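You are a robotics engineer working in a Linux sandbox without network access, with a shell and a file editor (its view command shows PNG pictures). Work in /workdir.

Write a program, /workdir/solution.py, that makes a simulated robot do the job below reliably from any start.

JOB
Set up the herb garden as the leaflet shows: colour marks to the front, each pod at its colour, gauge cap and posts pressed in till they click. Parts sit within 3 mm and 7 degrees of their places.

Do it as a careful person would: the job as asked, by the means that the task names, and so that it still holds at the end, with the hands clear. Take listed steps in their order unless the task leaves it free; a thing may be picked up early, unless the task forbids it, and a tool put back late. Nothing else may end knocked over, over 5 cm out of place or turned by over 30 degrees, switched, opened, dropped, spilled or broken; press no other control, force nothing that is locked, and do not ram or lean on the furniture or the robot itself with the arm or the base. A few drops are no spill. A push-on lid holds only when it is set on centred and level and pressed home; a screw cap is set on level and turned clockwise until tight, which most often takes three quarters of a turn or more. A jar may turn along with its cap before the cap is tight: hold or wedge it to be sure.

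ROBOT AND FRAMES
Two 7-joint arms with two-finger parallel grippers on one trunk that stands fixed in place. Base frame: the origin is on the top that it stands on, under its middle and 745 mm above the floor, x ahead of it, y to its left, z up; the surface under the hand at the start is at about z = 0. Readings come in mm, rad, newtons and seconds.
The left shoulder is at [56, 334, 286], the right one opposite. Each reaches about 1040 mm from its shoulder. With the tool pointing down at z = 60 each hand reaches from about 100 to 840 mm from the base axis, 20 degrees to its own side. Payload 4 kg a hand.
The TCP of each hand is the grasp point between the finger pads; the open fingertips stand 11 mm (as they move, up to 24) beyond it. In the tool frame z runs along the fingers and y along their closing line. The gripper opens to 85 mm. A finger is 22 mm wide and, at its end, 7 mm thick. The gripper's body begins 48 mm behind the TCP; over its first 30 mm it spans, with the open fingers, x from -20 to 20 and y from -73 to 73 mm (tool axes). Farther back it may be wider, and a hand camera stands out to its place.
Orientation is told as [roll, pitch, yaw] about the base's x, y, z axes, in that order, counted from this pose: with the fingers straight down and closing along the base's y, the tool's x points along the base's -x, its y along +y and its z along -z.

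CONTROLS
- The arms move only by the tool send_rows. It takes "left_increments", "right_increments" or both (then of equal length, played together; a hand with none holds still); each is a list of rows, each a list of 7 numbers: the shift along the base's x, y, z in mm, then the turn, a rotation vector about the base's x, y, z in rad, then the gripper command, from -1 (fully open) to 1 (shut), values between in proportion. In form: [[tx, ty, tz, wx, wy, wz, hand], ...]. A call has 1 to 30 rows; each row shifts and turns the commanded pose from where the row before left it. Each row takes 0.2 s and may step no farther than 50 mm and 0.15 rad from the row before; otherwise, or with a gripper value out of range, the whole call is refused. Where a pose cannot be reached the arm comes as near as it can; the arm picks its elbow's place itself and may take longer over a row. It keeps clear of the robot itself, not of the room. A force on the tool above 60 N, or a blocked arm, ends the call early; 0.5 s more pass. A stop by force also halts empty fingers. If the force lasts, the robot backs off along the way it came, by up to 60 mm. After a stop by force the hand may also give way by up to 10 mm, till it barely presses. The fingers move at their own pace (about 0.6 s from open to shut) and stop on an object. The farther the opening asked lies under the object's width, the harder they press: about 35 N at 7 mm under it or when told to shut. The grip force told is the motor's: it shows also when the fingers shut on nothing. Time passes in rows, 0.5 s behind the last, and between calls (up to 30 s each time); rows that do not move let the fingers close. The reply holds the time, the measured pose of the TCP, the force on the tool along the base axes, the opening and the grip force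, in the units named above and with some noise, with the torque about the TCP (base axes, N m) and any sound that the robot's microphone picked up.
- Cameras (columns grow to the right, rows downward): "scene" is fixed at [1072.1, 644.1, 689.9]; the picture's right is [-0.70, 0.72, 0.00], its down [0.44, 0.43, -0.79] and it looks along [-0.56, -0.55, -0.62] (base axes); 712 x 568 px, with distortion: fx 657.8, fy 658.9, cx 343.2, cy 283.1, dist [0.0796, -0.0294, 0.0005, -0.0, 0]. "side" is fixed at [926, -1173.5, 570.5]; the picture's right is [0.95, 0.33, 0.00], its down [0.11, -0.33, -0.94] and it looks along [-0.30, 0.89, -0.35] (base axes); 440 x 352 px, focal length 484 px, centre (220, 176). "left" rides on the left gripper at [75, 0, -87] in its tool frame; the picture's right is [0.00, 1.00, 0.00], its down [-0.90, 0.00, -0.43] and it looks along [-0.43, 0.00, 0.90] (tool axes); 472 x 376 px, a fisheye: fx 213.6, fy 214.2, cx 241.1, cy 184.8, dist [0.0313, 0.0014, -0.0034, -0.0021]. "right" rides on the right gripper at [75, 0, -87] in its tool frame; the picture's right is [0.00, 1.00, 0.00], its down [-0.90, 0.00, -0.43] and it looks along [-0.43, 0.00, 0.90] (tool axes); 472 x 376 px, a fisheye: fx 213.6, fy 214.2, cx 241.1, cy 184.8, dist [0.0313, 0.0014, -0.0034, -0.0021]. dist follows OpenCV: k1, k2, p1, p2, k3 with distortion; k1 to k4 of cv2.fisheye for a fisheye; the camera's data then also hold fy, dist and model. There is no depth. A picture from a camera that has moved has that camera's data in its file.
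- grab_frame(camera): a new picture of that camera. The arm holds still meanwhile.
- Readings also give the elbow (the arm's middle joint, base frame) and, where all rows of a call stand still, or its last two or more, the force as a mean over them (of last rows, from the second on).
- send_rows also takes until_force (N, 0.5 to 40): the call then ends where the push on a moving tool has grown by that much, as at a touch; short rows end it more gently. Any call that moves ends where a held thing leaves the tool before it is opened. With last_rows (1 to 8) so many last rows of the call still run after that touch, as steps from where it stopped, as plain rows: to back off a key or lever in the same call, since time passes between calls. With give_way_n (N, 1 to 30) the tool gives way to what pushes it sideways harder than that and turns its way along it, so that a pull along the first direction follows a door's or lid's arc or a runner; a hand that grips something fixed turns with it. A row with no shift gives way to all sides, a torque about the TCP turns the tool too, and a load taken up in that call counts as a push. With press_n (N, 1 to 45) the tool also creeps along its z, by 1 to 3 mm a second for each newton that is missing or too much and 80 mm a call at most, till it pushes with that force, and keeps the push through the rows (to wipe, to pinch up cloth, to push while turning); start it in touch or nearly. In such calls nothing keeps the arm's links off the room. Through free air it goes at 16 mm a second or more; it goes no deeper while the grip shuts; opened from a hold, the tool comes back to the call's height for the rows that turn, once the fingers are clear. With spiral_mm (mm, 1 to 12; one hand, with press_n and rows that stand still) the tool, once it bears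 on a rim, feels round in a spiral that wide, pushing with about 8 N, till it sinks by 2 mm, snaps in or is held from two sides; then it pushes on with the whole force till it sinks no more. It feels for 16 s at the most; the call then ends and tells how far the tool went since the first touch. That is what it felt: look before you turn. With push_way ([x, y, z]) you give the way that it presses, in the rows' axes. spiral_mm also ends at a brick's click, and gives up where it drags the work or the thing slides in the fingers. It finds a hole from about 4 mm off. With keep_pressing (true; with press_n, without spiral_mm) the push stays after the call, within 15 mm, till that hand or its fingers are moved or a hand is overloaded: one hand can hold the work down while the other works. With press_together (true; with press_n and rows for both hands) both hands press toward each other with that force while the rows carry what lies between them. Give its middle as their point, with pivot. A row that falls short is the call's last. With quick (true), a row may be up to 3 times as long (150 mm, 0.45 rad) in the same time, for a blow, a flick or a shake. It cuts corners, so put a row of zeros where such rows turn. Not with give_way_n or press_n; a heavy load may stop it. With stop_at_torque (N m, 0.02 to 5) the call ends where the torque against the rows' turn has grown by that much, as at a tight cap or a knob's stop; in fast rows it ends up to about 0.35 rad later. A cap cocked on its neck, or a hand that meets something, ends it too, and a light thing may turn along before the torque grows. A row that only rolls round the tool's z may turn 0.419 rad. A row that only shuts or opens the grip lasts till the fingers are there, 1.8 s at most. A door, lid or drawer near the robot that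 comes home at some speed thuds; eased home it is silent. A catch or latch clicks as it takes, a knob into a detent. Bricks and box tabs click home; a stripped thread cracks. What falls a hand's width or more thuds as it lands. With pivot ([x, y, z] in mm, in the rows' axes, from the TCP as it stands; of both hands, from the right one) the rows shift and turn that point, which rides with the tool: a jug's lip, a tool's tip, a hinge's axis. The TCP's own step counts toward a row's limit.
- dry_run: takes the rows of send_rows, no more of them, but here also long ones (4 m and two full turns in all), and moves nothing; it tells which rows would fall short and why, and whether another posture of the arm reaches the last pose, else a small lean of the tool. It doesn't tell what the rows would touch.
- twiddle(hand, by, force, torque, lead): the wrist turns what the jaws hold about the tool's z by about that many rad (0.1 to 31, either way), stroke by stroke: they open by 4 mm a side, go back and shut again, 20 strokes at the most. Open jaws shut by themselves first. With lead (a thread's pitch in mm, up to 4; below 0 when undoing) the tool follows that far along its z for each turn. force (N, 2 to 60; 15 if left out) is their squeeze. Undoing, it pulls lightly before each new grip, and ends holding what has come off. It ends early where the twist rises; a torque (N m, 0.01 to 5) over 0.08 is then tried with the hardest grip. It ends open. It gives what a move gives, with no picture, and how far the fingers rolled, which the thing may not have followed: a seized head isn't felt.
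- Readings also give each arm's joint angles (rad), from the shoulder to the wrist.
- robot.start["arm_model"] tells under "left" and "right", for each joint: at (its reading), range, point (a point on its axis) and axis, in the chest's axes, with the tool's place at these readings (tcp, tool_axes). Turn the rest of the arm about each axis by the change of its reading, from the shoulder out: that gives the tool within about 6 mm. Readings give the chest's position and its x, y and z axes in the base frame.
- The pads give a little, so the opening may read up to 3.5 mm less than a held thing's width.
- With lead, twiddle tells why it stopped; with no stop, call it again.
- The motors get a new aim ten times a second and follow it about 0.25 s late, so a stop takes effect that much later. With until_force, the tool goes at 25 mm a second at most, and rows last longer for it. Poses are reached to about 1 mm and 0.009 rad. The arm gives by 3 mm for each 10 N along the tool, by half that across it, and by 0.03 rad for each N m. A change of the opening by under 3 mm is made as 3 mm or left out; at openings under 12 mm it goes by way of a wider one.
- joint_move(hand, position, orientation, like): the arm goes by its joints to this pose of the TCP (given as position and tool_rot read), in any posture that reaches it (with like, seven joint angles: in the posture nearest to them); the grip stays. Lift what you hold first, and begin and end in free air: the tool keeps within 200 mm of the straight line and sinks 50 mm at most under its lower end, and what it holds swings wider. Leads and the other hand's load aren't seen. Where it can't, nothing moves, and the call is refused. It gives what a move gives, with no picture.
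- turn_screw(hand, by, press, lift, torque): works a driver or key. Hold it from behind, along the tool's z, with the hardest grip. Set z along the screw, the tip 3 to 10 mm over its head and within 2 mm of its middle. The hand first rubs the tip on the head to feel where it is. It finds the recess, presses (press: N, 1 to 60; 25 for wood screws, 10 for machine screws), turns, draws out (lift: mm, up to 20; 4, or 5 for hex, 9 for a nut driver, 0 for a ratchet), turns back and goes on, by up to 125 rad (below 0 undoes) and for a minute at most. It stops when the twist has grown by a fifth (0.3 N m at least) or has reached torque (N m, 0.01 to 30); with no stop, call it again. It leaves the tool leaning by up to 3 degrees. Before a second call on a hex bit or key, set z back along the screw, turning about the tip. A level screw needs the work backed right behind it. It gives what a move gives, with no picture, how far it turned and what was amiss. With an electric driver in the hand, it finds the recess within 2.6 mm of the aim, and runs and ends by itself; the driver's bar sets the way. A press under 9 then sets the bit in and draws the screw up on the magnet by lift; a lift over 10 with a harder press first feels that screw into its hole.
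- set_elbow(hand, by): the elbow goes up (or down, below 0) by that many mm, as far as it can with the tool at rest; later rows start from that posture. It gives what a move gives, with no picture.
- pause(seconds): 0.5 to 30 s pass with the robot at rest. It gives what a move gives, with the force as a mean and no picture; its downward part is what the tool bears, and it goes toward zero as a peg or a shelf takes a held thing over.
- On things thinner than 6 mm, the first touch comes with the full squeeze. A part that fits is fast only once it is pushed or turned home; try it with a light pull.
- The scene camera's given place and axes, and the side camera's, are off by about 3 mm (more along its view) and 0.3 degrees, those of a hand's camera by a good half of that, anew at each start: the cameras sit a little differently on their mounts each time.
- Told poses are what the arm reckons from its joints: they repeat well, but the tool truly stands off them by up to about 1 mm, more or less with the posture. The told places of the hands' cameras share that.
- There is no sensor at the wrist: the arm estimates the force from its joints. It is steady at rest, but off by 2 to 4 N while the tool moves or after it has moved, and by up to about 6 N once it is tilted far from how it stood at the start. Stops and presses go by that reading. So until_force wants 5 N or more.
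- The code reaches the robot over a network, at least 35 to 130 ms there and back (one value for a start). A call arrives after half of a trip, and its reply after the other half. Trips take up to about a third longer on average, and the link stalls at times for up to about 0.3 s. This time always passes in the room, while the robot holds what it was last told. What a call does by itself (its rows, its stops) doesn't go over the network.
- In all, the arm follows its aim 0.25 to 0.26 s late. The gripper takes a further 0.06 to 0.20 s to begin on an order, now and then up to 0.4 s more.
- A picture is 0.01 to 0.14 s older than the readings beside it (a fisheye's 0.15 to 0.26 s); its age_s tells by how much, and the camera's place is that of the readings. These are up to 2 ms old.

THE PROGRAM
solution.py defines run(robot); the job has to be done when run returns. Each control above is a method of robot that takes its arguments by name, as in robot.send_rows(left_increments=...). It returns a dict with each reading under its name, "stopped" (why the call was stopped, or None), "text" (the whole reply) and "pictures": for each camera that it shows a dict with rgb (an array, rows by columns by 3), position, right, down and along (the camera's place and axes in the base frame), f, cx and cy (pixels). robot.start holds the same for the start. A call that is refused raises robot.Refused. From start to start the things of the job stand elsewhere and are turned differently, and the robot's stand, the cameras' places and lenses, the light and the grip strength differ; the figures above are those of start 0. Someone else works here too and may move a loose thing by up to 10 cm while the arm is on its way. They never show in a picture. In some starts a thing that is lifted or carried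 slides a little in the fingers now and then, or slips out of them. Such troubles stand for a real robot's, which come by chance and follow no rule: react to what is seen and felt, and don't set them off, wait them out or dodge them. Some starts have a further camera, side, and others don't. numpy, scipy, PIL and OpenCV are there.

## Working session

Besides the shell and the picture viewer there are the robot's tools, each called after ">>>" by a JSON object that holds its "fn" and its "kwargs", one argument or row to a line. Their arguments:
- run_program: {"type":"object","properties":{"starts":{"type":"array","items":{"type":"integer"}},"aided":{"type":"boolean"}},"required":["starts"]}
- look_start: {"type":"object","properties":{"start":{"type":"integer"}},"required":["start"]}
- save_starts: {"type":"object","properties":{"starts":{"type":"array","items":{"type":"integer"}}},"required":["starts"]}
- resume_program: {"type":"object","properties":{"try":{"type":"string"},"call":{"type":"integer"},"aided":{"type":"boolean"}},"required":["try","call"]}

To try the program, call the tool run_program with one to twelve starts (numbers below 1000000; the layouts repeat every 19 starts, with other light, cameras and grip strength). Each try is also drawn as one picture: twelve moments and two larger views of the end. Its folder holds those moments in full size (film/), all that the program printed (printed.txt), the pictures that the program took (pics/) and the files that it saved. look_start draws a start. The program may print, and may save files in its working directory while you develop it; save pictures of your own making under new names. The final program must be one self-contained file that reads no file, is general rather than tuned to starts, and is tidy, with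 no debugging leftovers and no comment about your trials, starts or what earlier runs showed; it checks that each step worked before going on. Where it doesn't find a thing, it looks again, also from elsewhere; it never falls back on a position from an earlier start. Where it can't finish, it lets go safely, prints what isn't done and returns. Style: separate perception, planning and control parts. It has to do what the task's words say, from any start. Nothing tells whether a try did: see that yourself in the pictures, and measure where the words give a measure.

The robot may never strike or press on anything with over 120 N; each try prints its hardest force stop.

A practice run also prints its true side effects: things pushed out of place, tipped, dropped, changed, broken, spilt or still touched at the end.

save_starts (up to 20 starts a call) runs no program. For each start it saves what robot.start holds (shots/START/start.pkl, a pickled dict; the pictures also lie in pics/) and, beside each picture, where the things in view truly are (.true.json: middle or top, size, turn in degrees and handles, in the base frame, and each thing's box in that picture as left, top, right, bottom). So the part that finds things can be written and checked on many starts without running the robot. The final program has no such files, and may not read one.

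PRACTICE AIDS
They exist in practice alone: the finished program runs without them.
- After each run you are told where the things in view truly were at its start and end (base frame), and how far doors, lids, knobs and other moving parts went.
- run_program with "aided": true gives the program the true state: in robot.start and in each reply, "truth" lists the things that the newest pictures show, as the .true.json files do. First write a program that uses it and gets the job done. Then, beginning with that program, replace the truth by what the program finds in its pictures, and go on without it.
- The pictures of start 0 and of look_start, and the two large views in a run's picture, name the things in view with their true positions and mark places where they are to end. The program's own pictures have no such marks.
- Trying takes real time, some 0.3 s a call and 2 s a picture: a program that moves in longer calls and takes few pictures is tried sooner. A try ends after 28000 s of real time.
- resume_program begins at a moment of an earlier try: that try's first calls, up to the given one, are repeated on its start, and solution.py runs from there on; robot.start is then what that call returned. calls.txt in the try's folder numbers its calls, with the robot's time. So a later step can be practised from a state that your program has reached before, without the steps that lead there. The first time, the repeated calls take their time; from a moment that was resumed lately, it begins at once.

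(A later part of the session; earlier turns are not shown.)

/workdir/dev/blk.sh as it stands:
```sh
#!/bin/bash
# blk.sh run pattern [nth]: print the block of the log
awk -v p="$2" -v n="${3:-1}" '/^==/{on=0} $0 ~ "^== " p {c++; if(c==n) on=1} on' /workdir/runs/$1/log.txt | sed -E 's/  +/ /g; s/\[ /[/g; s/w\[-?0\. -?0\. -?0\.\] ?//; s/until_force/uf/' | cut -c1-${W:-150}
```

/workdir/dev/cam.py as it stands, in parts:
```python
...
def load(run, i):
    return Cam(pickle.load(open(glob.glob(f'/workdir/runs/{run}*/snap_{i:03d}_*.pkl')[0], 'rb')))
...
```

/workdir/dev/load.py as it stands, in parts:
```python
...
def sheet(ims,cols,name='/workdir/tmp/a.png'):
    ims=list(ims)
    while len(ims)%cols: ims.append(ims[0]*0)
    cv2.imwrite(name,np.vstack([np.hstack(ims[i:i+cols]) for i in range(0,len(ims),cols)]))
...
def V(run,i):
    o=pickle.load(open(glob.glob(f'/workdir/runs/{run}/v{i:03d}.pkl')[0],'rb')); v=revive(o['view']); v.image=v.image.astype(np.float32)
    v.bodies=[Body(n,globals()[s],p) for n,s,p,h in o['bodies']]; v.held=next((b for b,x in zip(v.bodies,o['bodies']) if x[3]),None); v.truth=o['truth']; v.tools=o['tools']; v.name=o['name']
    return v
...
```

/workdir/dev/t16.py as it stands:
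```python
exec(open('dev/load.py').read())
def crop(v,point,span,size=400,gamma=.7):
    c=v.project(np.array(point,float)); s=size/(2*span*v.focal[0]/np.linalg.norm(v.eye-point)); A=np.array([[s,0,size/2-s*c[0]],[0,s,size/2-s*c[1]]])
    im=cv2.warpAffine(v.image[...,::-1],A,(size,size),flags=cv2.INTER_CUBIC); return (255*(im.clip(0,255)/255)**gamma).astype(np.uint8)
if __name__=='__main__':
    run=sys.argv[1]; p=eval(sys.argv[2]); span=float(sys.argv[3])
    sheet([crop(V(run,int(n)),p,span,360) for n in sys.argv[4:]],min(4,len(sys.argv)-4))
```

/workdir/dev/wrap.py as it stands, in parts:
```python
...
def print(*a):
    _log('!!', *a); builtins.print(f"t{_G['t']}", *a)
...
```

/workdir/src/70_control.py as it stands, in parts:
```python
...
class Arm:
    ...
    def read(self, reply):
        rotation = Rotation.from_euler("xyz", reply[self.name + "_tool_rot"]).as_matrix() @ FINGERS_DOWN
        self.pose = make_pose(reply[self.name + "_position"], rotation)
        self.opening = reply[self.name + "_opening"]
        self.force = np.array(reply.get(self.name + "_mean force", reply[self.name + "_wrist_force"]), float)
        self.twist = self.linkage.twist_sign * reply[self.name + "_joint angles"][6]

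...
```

```bash
cd /workdir && W=330 dev/blk.sh 013_start31 deck 1 | tail -14; W=200 dev/blk.sh 013_start31 recover 1 | grep -v "^ #" | head -14; echo -------24;  W=330 dev/blk.sh 013_start24 deck 1 | tail -7;  W=200 dev/blk.sh 013_start24 recover 1 | grep -v "^ #" | head -14; echo ----35;  W=330 dev/blk.sh 012_start35 deck 1 | tail -5; grep -h "STOP\|fell short" runs/013_start31/log.txt | cut -c1-330
```

```text
== deck 0 t50.1 cpu 19
 choose deck [468. -399. 13.] right pitch 0.0 cost 2.7
 #38 t58.3 r n12 d[2.6 -129.9 -165.1] w[-2. 1. 1262.] -> [447.2, -462.3, 117.3] F[-0.6 -0.5 0.1] o85.3/0.0 
 pic 17 right #39
 refine True deck edge 0.78 [468. -398.7 13.6] yaw 177.48 tilt [-4. 1.]
 #40 t59.8 r n4 d[20.8 64.9 -37.5] w[1. -4. 1.] -> [468.2, -397.2, 79.5] F[-2. -0.5 -1.2] o40.5/0.1 
 pic 18 right #41
 refine True deck edge 0.76 [467.8 -398.8 13.7] yaw 177.47 tilt [-5. -4.]
 #42 t62.0 r n7 d[0. 0. -31.7] {'uf': 8.0} -> [468.3, -397.2, 48.6] F[-0.3 0. 0.7] o40.5/0.1 
 #43 t62.9 r n2 d[-0.5 -1.2 -0.8] -> [467.6, -397.9, 47.4] F[-1.4 -0.2 0.8] o40.5/0.0 
 #44 t64.0 r n1 d[0. 0. 0.] -> [467.6, -397.8, 47.4] F[-1. -0. 0.8] o25.2/27.1 
 #45 t65.2 r n3 d[0. 0. 25.] -> [467.7, -398.4, 72.6] F[-0.7 -0.6 -2.1] o25.2/27.0 
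 #47 t68.0 r n15 d[61.1 373.3 52.7] w[-3. 7. -574.] -> [526.1, -41.0, 144.6] F[-0.5 -0.7 0.1] o17.6/0.1 STOP stopped in row 12 (right hand): the held thing left the tool; the commanded pose is now the measured one 
!! Setback: the right arm was stopped on its way.
== recover t68.0
 saved state 1 at call 47
 pic 19 right #50
 ODD deck [496.0, -127.0, 44.0] yaw 145.0 tilt 46 true - belief [99. 99. 99.]
 pic 20 scene #51
 garden True 0.94/0.92/933 [528.5 -26.7 0.5] yaw 144.16 tilt [-0. 0.]
 pic 21 right #53
 pic 22 right #57
 pic 23 right #60
 pic 24 right #63
 pic 25 scene #64
 refine True lamp edge 0.75 [500.8 -284.9 17.7] yaw -2.51 tilt [-4. 10.]
 refine True green pod edge 0.44 [519.5 332.5 4.1] yaw 0.00 tilt [-1. 0.]
 refine True yellow pod edge 0.51 [455.6 328.5 4.1] yaw 0.00 tilt [-0. 1.]
-------24
 pic 18 right #41
 refine True deck edge 0.76 [468.1 -391.5 12.5] yaw -179.59 tilt [-0. -1.]
 #42 t58.1 r n7 d[0. 0. -31.8] {'uf': 8.0} -> [468.3, -391.7, 45.7] F[0.8 -0.9 2.3] o39.6/0.0 
 #43 t59.5 r n1 d[0. 0. 0.] -> [468.4, -391.8, 46.8] F[0.4 -1.2 2.3] o25.3/34.0 
 #44 t60.7 r n3 d[0. 0. 25.] -> [468.6, -392.1, 71.1] F[1.2 0.7 -2.1] o25.3/34.5 
 #46 t62.9 r n15 d[83.6 385.4 52.7] w[-3. 1. -1230.] -> [507.4, -211.4, 128.9] F[1.4 1.6 2.1] o17.7/0.0 STOP stopped in row 7 (right hand): the held thing left the tool; the commanded pose is now the measured one 
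!! Setback: the right arm was stopped on its way.
== recover t62.9
 saved state 1 at call 46
 pic 19 right #49
 ODD deck [491.0, -288.0, 50.0] yaw 161.0 tilt 0 true - belief [99. 99. 99.]
 pic 20 scene #50
 garden True 0.99/0.97/933 [551.5 -4.6 -0.2] yaw 110.15 tilt [0. -0.]
 pic 21 right #53
 pic 22 right #56
 pic 23 right #59
 pic 24 right #62
 pic 25 scene #63
 refine True lamp edge 0.35 [496. -275.8 16.9] yaw 0.42 tilt [2. -14.]
 refine True cap edge 0.58 [633.5 -390.6 4. ] yaw -0.00 tilt [1. 1.]
 search, missing then []
----35
 refine True deck edge 0.73 [89.4 -629.5 12. ] yaw 134.60 tilt [-2. -4.]
 #36 t61.0 r n7 d[0. 0. -31.2] {'uf': 8.0} -> [90.1, -629.4, 45.7] F[-2. 1.1 1.9] o40.0/0.1 
 #37 t62.2 r n1 d[0. 0. 0.] -> [90.1, -629.5, 45.6] F[-1.3 0.6 2.4] o25.9/32.2 
 #38 t63.6 r n3 d[0. 0. 25.] -> [90.1, -628.7, 70.8] F[-1.8 0. -1.2] o17.3/0.0 STOP stopped in row 3 (right hand): the held thing left the tool; the commanded pose is now the measured one 
!! Setback: the deck slipped out of the fingers.
   #47 t68.0 r n15 d[ 61.1 373.3  52.7] w[  -3.    7. -574.]  -> [526.1, -41.0, 144.6] F[-0.5 -0.7  0.1] o17.6/0.1 STOP stopped in row 12 (right hand): the held thing left the tool; the commanded pose is now the measured one 
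!! Setback: the right arm fell short.
!! Setback: the right arm fell short.
```

View /workdir/runs/013_start31/film.png

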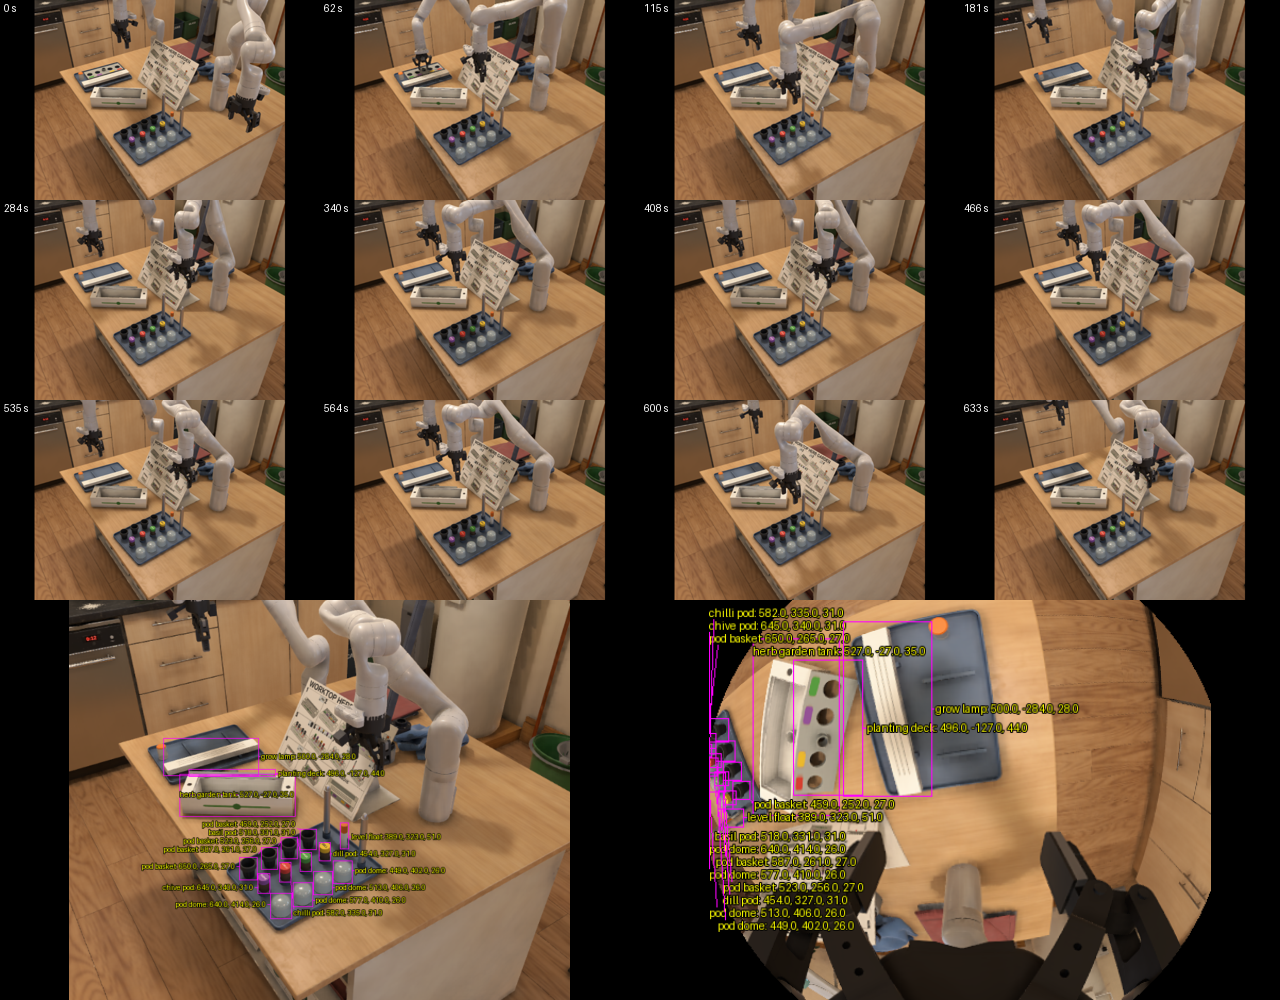

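```bash
cd /workdir && python - <<'EOF'
import glob,re
import numpy as np
for f in sorted(glob.glob('runs/01[0-3]_*/log.txt')):
    out=[]
    for blk in open(f).read().split('\n== ')[1:]:
        name=blk.split(' t')[0]
        m=re.findall(r'true held - belief, tool axes \[(.*?)\] tilt (\S+) vs (\S+)',blk)
        if m:
            d=np.array([float(x) for x in m[0][0].split()])
            if abs(d[2])>2.2 or np.linalg.norm(d)>3.2: out.append(f"{name}:{d}t{m[0][1]}")
        if 'left the tool' in blk: out.append(name+':OUT')
    g=re.findall(r'o2\d\.\d/(\d+\.\d)',open(f).read().split('== deck')[1]) if '== deck' in open(f).read() else []
    print(f[5:16],max(map(float,g[:6]),default=0),' '.join(out)[:200])
EOF
W=170 dev/blk.sh 013_start22 deck 1 | tail -62
```

```text
010_start3/ 33.1 
010_start4/ 31.9 
010_start5/ 34.4 
010_start6/ 40.2 
010_start7/ 39.7 
010_start8/ 36.6 
011_start10 36.9 
011_start13 28.2 dome -47.0:[ 3.1 -1.1  0.4]t0
011_start16 28.2 
011_start3/ 32.9 
011_start4/ 32.1 
011_start5/ 34.4 
011_start6/ 40.9 
011_start7/ 39.6 
011_start8/ 36.7 lamp 0:[-1.6  0.2  6. ]t1 recover:[-2.8 -1.9 13.7]t12 lamp 0:[-2.5 -0.9 13.4]t1
011_start9/ 31.5 
012_start11 31.7 
012_start12 31.9 
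012_start14 35.8 
012_start15 39.4 
012_start17 38.4 purple pod -47.0:[ 0.4 -0.3  3.4]t0
012_start18 26.5 
012_start19 35.7 
012_start20 42.9 
012_start21 34.7 lamp 0:[-2.4 -0.5  8.5]t0
012_start26 34.5 
012_start35 32.2 deck 0:OUT dome 104.0:[-3.  -1.1  6.2]t0
012_start8/ 36.9 
013_start22 24.9 
013_start23 34.5 
013_start24 34.5 deck 0:OUT purple pod -47.0:[0.4 0.3 3. ]t1
013_start25 32.7 
013_start26 35.0 
013_start27 42.0 
013_start28 34.7 
013_start29 38.5 
013_start30 36.8 
013_start31 27.1 deck 0:OUT
013_start32 30.2 
013_start33 29.6 
 #50 t76.3 r n7 d[0. 0. -31.8] {'uf': 8.0} -> [506.4, -375.4, 45.8] F[0.5 0.6 0. ] o39.6/0.1 
 #51 t77.5 r n1 d[0. 0. 0.] -> [506.4, -375.3, 46.0] F[0.7 0.7 0.2] o25.9/24.9 
 #52 t78.6 r n3 d[0. 0. 25.] -> [506.0, -375.4, 71.0] F[0.7 0.2 -1.8] o25.9/24.7 
 #53 t81.6 l n12 d[-211.2 325.2 133.2] w[0. 0. 599.] -> [429.3, 410.6, 365.8] F[-0.6 0.1 -1.4] o85.1/0.0 
 #55 t86.0 r n19 d[-22.8 396.8 52.7] w[-6. -3. 1757.] -> [483.2, 21.2, 124.3] F[-0.6 0.2 -1.6] o25.9/24.3 
 pic 21 right #56
 true held - belief, tool axes [-2.1 -0.8 0.3] tilt 0 vs 0.2
 pic 22 scene #57
 true held - belief, tool axes [-2.3 0.2 0.3] tilt 0 vs 0.2
 held 0.65 moved [-1. -0.2 0.1] [-2. 2. 3.]
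 garden True 0.84/0.80/483 [483.6 20.5 0.6] yaw -77.83 tilt [-0. 0.]
 #58 t88.3 r n2 d[-0.4 0. -10.3] w[0. 0. 6.] -> [482.2, 21.0, 113.9] F[-0.7 -0.3 -1.6] o25.9/24.3 
 #59 t89.3 r n2 d[1.2 -0.2 -3. ] -> [484.2, 20.5, 110.6] F[0.9 0.4 -1.1] o25.9/24.2 
 part in tank frame [0.2 0.2 76. ] yaw 0.07 tilt [-5. -0.] 0.41
 #60 t90.8 r n4 d[0. 0. -16.] {'uf': 8.0} -> [484.9, 21.4, 104.3] F[0. -0.2 0.1] o25.9/24.7 TOUCH 
 part in tank frame [-0.6 1.1 69.7] yaw 0.07 tilt [-3. -0.] 1.0
 pic 23 right #61
 true held - belief, tool axes [-0.7 -0.4 0.1] tilt 0 vs 0.2
 pic 24 scene #62
 true held - belief, tool axes [-0.7 -0.4 0.1] tilt 0 vs 0.2
 held 0.9 moved [-0.1 -0.1 0.1] [0. 2. -1.]
 #63 t108.5 r n3 d[0. 0. 0.] {'press_n': 10, 'spiral_mm': 4} -> [489.3, 11.5, 99.5] F[-0.3 -0. 6.6] o25.9/24.7 {'the right tool went since the first touch': [4.9, -9.7, -
 part in tank frame [10. 3.1 64.8] yaw -1.21 tilt [-6. 2.] 
 pic 25 right #64
 ODD tank [481.0, 10.0, 35.0] yaw -78.0 tilt 0 true - belief [-3. -11. -1.]
 true held - belief, tool axes [-0.1 -0.2 -0.7] tilt 5 vs 0.3 SLID
 pic 26 scene #65
 true held - belief, tool axes [-0.1 -0.2 -0.7] tilt 5 vs 0.3 SLID
 held 0.69 moved [1.2 -0.3 -1. ] [3. 86. -16.]
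 #66 t110.9 r n2 d[0. 0. 28.] -> [487.9, 4.6, 121.0] F[0.5 -0.4 -2. ] o25.9/24.7 
 #67 t112.0 r n3 d[-2. 16. 2.6] w[-0. 77. 16.] -> [485.8, 20.9, 124.3] F[0.6 -0.3 -1.3] o25.9/24.7 
 pic 27 right #68
 ODD tank [481.0, 7.0, 35.0] yaw -78.0 tilt 0 true - belief [-3. -14. -1.]
 true held - belief, tool axes [-0.8 0.2 0.1] tilt 1 vs 0.3
 pic 28 scene #69
 true held - belief, tool axes [-0.8 0.2 0.1] tilt 1 vs 0.3
 held 0.72 moved [0. -0.5 0.1] [1. 1. -3.]
 garden True 0.82/0.80/410 [481.9 5.9 0. ] yaw -78.19 tilt [0. 0.]
 #70 t114.7 r n3 d[-2.7 -14.9 -15.9] w[-0. 5. -19.] -> [483.2, 5.6, 107.8] F[0.5 -0.1 -0.4] o25.9/24.5 
 #71 t115.6 r n2 d[0.9 -0.1 0.2] -> [484.3, 6.4, 108.4] F[0.4 -0.5 -0.7] o25.9/24.4 
 #72 t116.6 r n2 d[0.1 -0.6 -0.2] -> [484.4, 5.2, 107.8] F[0.4 0.3 -0.8] o25.9/24.5 
 part in tank frame [0.3 -0.1 74.7] yaw -0.06 tilt [-3. 3.] 0.4
 #73 t117.8 r n3 d[0. 0. -14.7] {'uf': 8.0} -> [484.6, 5.8, 103.0] F[-0.4 0. -0.1] o25.9/24.7 TOUCH 
 part in tank frame [-0.3 0.2 69.9] yaw 0.04 tilt [-1. 2.] 1.0
 pic 29 right #74
 true held - belief, tool axes [-0.4 0.3 0.1] tilt 0 vs 0.1
 pic 30 scene #75
 true held - belief, tool axes [-0.4 0.3 0.1] tilt 0 vs 0.1
 held 0.88 moved [0. 0.6 -0. ] [1. 1. 5.]
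 #76 t131.4 r n3 d[0. 0. 0.] {'press_n': 10, 'spiral_mm': 4} -> [488.7, 5.7, 99.8] F[-0.6 -0.8 7.1] o25.9/24.7 STOP stopped in row 3 (right hand): it sank and bears again
 part in tank frame [1.1 5.3 66.6] yaw 0.50 tilt [5. -31.] 
 pic 31 right #77
 true held - belief, tool axes [-1. -0.3 0.8] tilt 5 vs 1.8 SLID
 pic 32 scene #78
 true held - belief, tool axes [-1. -0.3 0.8] tilt 5 vs 1.8 SLID
 held 0.69 moved [0.5 0.4 0.5] [-2. 53. 9.]
 #79 t133.8 r n2 d[0. 0. 28.] -> [487.7, 5.8, 128.2] F[0. 0.4 -1.3] o25.9/24.7 
 #81 t138.3 r n19 d[17.1 -385.3 -57.3] w[49. 64. -1755.] -> [505.2, -379.4, 70.4] F[0.5 0.2 -0.5] o25.9/24.7 
 #82 t140.0 r n6 d[0. 0. -28.] {'uf': 8.0} -> [505.3, -379.2, 45.3] F[-1.9 0.1 4.1] o25.9/24.9 
 #83 t141.4 r n1 d[0. 0. 0.] -> [505.3, -379.3, 45.2] F[-0.1 0.1 -0.2] o35.3/0.0 
 #84 t142.6 r n3 d[0. 0. 36.] -> [504.9, -379.1, 78.7] F[0. -0.2 -0.1] o35.3/0.1 
!! Setback: the deck does not go in.
```

```bash
cd /workdir && grep -B3 "!! Setback: the right arm fell" runs/013_start31/log.txt | sed -E 's/  +/ /g' | cut -c1-200; grep -c dry runs/013_start31/log.txt; grep dry runs/013_start31/log.txt | head -3 | cut -c1-250; python dev/t16.py 013_start31 '[496,-127,44]' 170 21 22 23 24 && python - <<'EOF'
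exec(open('/workdir/dev/load.py').read())
exec(open('/workdir/dev/t16.py').read().split('if __name__')[0].split('\n',1)[1])
a=cv2.imread('/workdir/tmp/a.png')
b=np.hstack([crop(V('013_start31',n),[560,335,30],70,360) for n in (22,25,9,12)])
cv2.imwrite('/workdir/tmp/a.png',np.vstack([a,b]))
EOF
```

```text
 pic 233 right #588
 dry right hand would fall short: row 1, 2 (row 1: the arm would meet the other arm; short by 13.0 mm and 0.017 rad; no clear posture reaches the last pose from here; it does with the tool turned by [
 #590 t542.8 r n5 d[-114.1 -27.4 0. ] w[ -0. 0. 182.] -> [324.8, 25.2, 282.3] F[-0.2 -0.4 -1.3] o85.3/0.2 {'right hand out of reach, approached as far as the arm can': 'row 2 (row 2: the arm would mee
!! Setback: the right arm fell short.
--
 #687 t629.3 r n5 d[-55.6 107.6 0. ] w[ 0. -0. 199.] -> [573.4, -1.9, 263.7] F[ 0.3 0.1 -1.3] o85.3/0.0 
 pic 272 right #688
 #689 t630.2 r n5 d[-90.6 6. 18.4] w[-176. 243. 101.] -> [565.3, -1.8, 265.4] F[ 0.9 -0.5 -1.1] o85.3/0.1 {'right hand out of reach, approached as far as the arm can': 'row 1 (row 1: joint 1 at its en
!! Setback: the right arm fell short.
5
   dry left hand would fall short: row 2 (row 2: joint 1 at its end (1 is at the shoulder); short by 67.0 mm and 0.122 rad; another posture of the arm reaches the last pose)
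   dry left hand would fall short: row 2 (row 2: joint 1 at its end (1 is at the shoulder); short by 65.0 mm and 0.105 rad; another posture of the arm reaches the last pose)
   dry left hand would fall short: row 2 (row 2: joint 1 at its end (1 is at the shoulder); short by 63.0 mm and 0.105 rad; another posture of the arm reaches the last pose)
```

View /workdir/tmp/a.png

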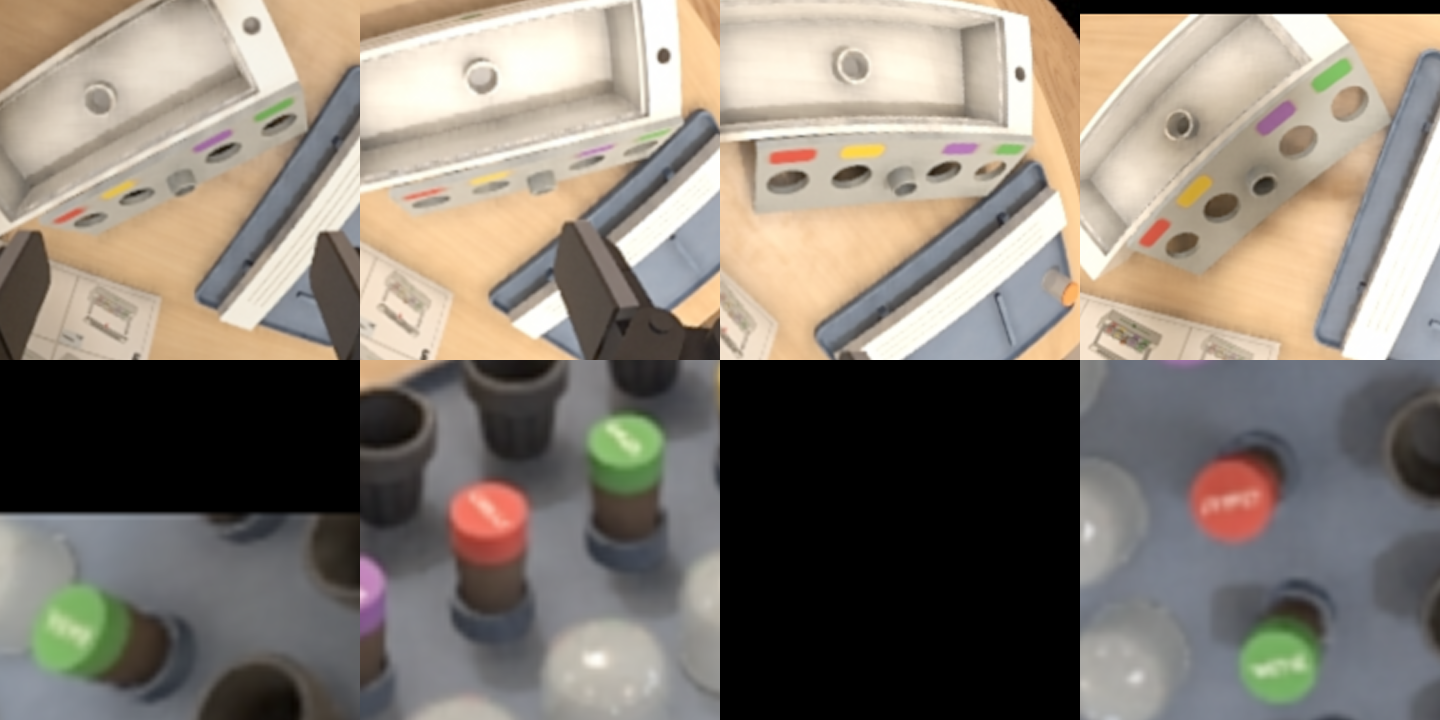

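```bash
cd /workdir && ls runs/013_start31 | grep -v "^v\|^state"; tail -3 runs/013_start31/calls.txt | cut -c1-300; python - <<'EOF'
import pickle,numpy as np
s=pickle.load(open('shots/12/start.pkl','rb'))
for h in ('left','right'):
    m=s['arm_model'][h]; print(h,np.round(m['range'],2).tolist(),np.round(m['at'],2), np.round(m['point'][:2]), s[h+'_joint angles'])
EOF
grep -h "dry" runs/01[123]_*/log.txt | sed -E 's/short by [0-9.]+ mm and [0-9.]+ rad//; s/row [0-9, ]+//g' | cut -c1-110 | sort | uniq -c | sort -rn | head; grep -c "dry" runs/01[123]_*/log.txt | grep -v ":0"; grep -B14 "t630.2 r" runs/013_start31/log.txt | grep "#.* t" | sed -E 's/  +/ /g' | cut -c1-130
```

```text
calls.txt
film
film.png
log.txt
pics
printed.txt
solution.py
688 629.3 s grab_frame
689 630.2 s send_rows
690 633.1 s send_rows
left [[-3.05, 3.05], [-2.2, 2.2], [-3.05, 3.05], [0.03, 2.53], [-3.05, 3.05], [-2.04, 2.04], [-3.05, 3.05]] [-0.63  0.43 -1.16  1.38  0.39  1.58  2.65] [[  60.  330. -128.]
 [  57.  334.    0.]] [-0.632, 0.426, -1.162, 1.382, 0.389, 1.58, 2.648]
right [[-3.05, 3.05], [-2.2, 2.2], [-3.05, 3.05], [0.03, 2.53], [-3.05, 3.05], [-2.04, 2.04], [-3.05, 3.05]] [ 0.58  0.26 -0.18  1.52  0.05  1.36  2.38] [[  60. -330. -128.]
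 [  63. -334.    0.]] [0.581, 0.265, -0.178, 1.52, 0.047, 1.361, 2.379]
     28    dry right hand would fall short: (: the arm would meet the robot's body; ; another posture of the arm reach
     18    dry left hand would fall short: (: the arm would meet the robot's body; ; another posture of the arm reache
      4    dry right hand would fall short: (: the arm would meet the robot's body; ; no clear posture reaches the las
      4    dry right hand would fall short: (: the arm would meet the other arm; ; no clear posture reaches the last p
      4    dry left hand would fall short: (: the arm would meet the robot's body; ; no clear posture reaches the last
      4    dry left hand would fall short: (: joint 1 at its end (1 is at the shoulder); ; another posture of the arm 
runs/011_start13/log.txt:2
runs/011_start16/log.txt:30
runs/011_start7/log.txt:25
runs/013_start31/log.txt:5
 #675 t618.5 r n6 d[-11.1 136.7 0. ] w[ 0. 0. 222.] -> [669.8, -216.3, 282.1] F[-0.4 -1.6 0.1] o85.3/0.1 
 #678 t620.4 r n6 d[-162.3 25.5 0. ] w[ -0. 0. 120.] -> [507.5, -191.2, 282.1] F[ 0.3 -0.8 -0.7] o85.3/0.1 
 #681 t622.4 r n7 d[ 17.3 -213.5 0. ] w[ -0. -0. -461.] -> [524.7, -404.6, 282.6] F[-1.3 0.7 -0.2] o85.3/0.1 
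 #685 t627.6 r n9 d[103.5 294.7 -18.4] w[ 34. -295. 527.] -> [629.1, -108.8, 264.1] F[-1. -0.7 -1.3] o85.3/0.0 
 #687 t629.3 r n5 d[-55.6 107.6 0. ] w[ 0. -0. 199.] -> [573.4, -1.9, 263.7] F[ 0.3 0.1 -1.3] o85.3/0.0 
 #689 t630.2 r n5 d[-90.6 6. 18.4] w[-176. 243. 101.] -> [565.3, -1.8, 265.4] F[ 0.9 -0.5 -1.1] o85.3/0.1 {'right hand out of reac
```

```bash
cd /workdir && cp -r src tmp/src_v4 && python - <<'EOF'
exec(open('/workdir/dev/load.py').read())
exec(open('/workdir/dev/t16.py').read().split('if __name__')[0].split('\n',1)[1])
ims=[]
for run in ('013_start23','013_start27'):
    txt=open(f'runs/{run}/log.txt').read()
    blk=txt.split('== cap')[1].split('==')[0]; ns=[int(n) for n in re.findall(r'pic (\d+)',blk)]
    for n in (ns[0],ns[2],ns[3]):
        v=V(run,n); b=[x for x in v.bodies if x.name=='cap'][0]; ims.append(crop(v,b.middle,45,300))
    blk=txt.split('== post')[1].split('==')[0]; ns=[int(n) for n in re.findall(r'pic (\d+)',blk)]
    v=V(run,ns[3]); ims.append(crop(v,v.held.middle,100,300))
    blk=txt.split('== float')[1].split('==')[0]; ns=[int(n) for n in re.findall(r'pic (\d+)',blk)]
    v=V(run,ns[3]); ims.append(crop(v,v.held.middle,60,300))
sheet(ims,5)
EOF
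```

```text
(no output)
```

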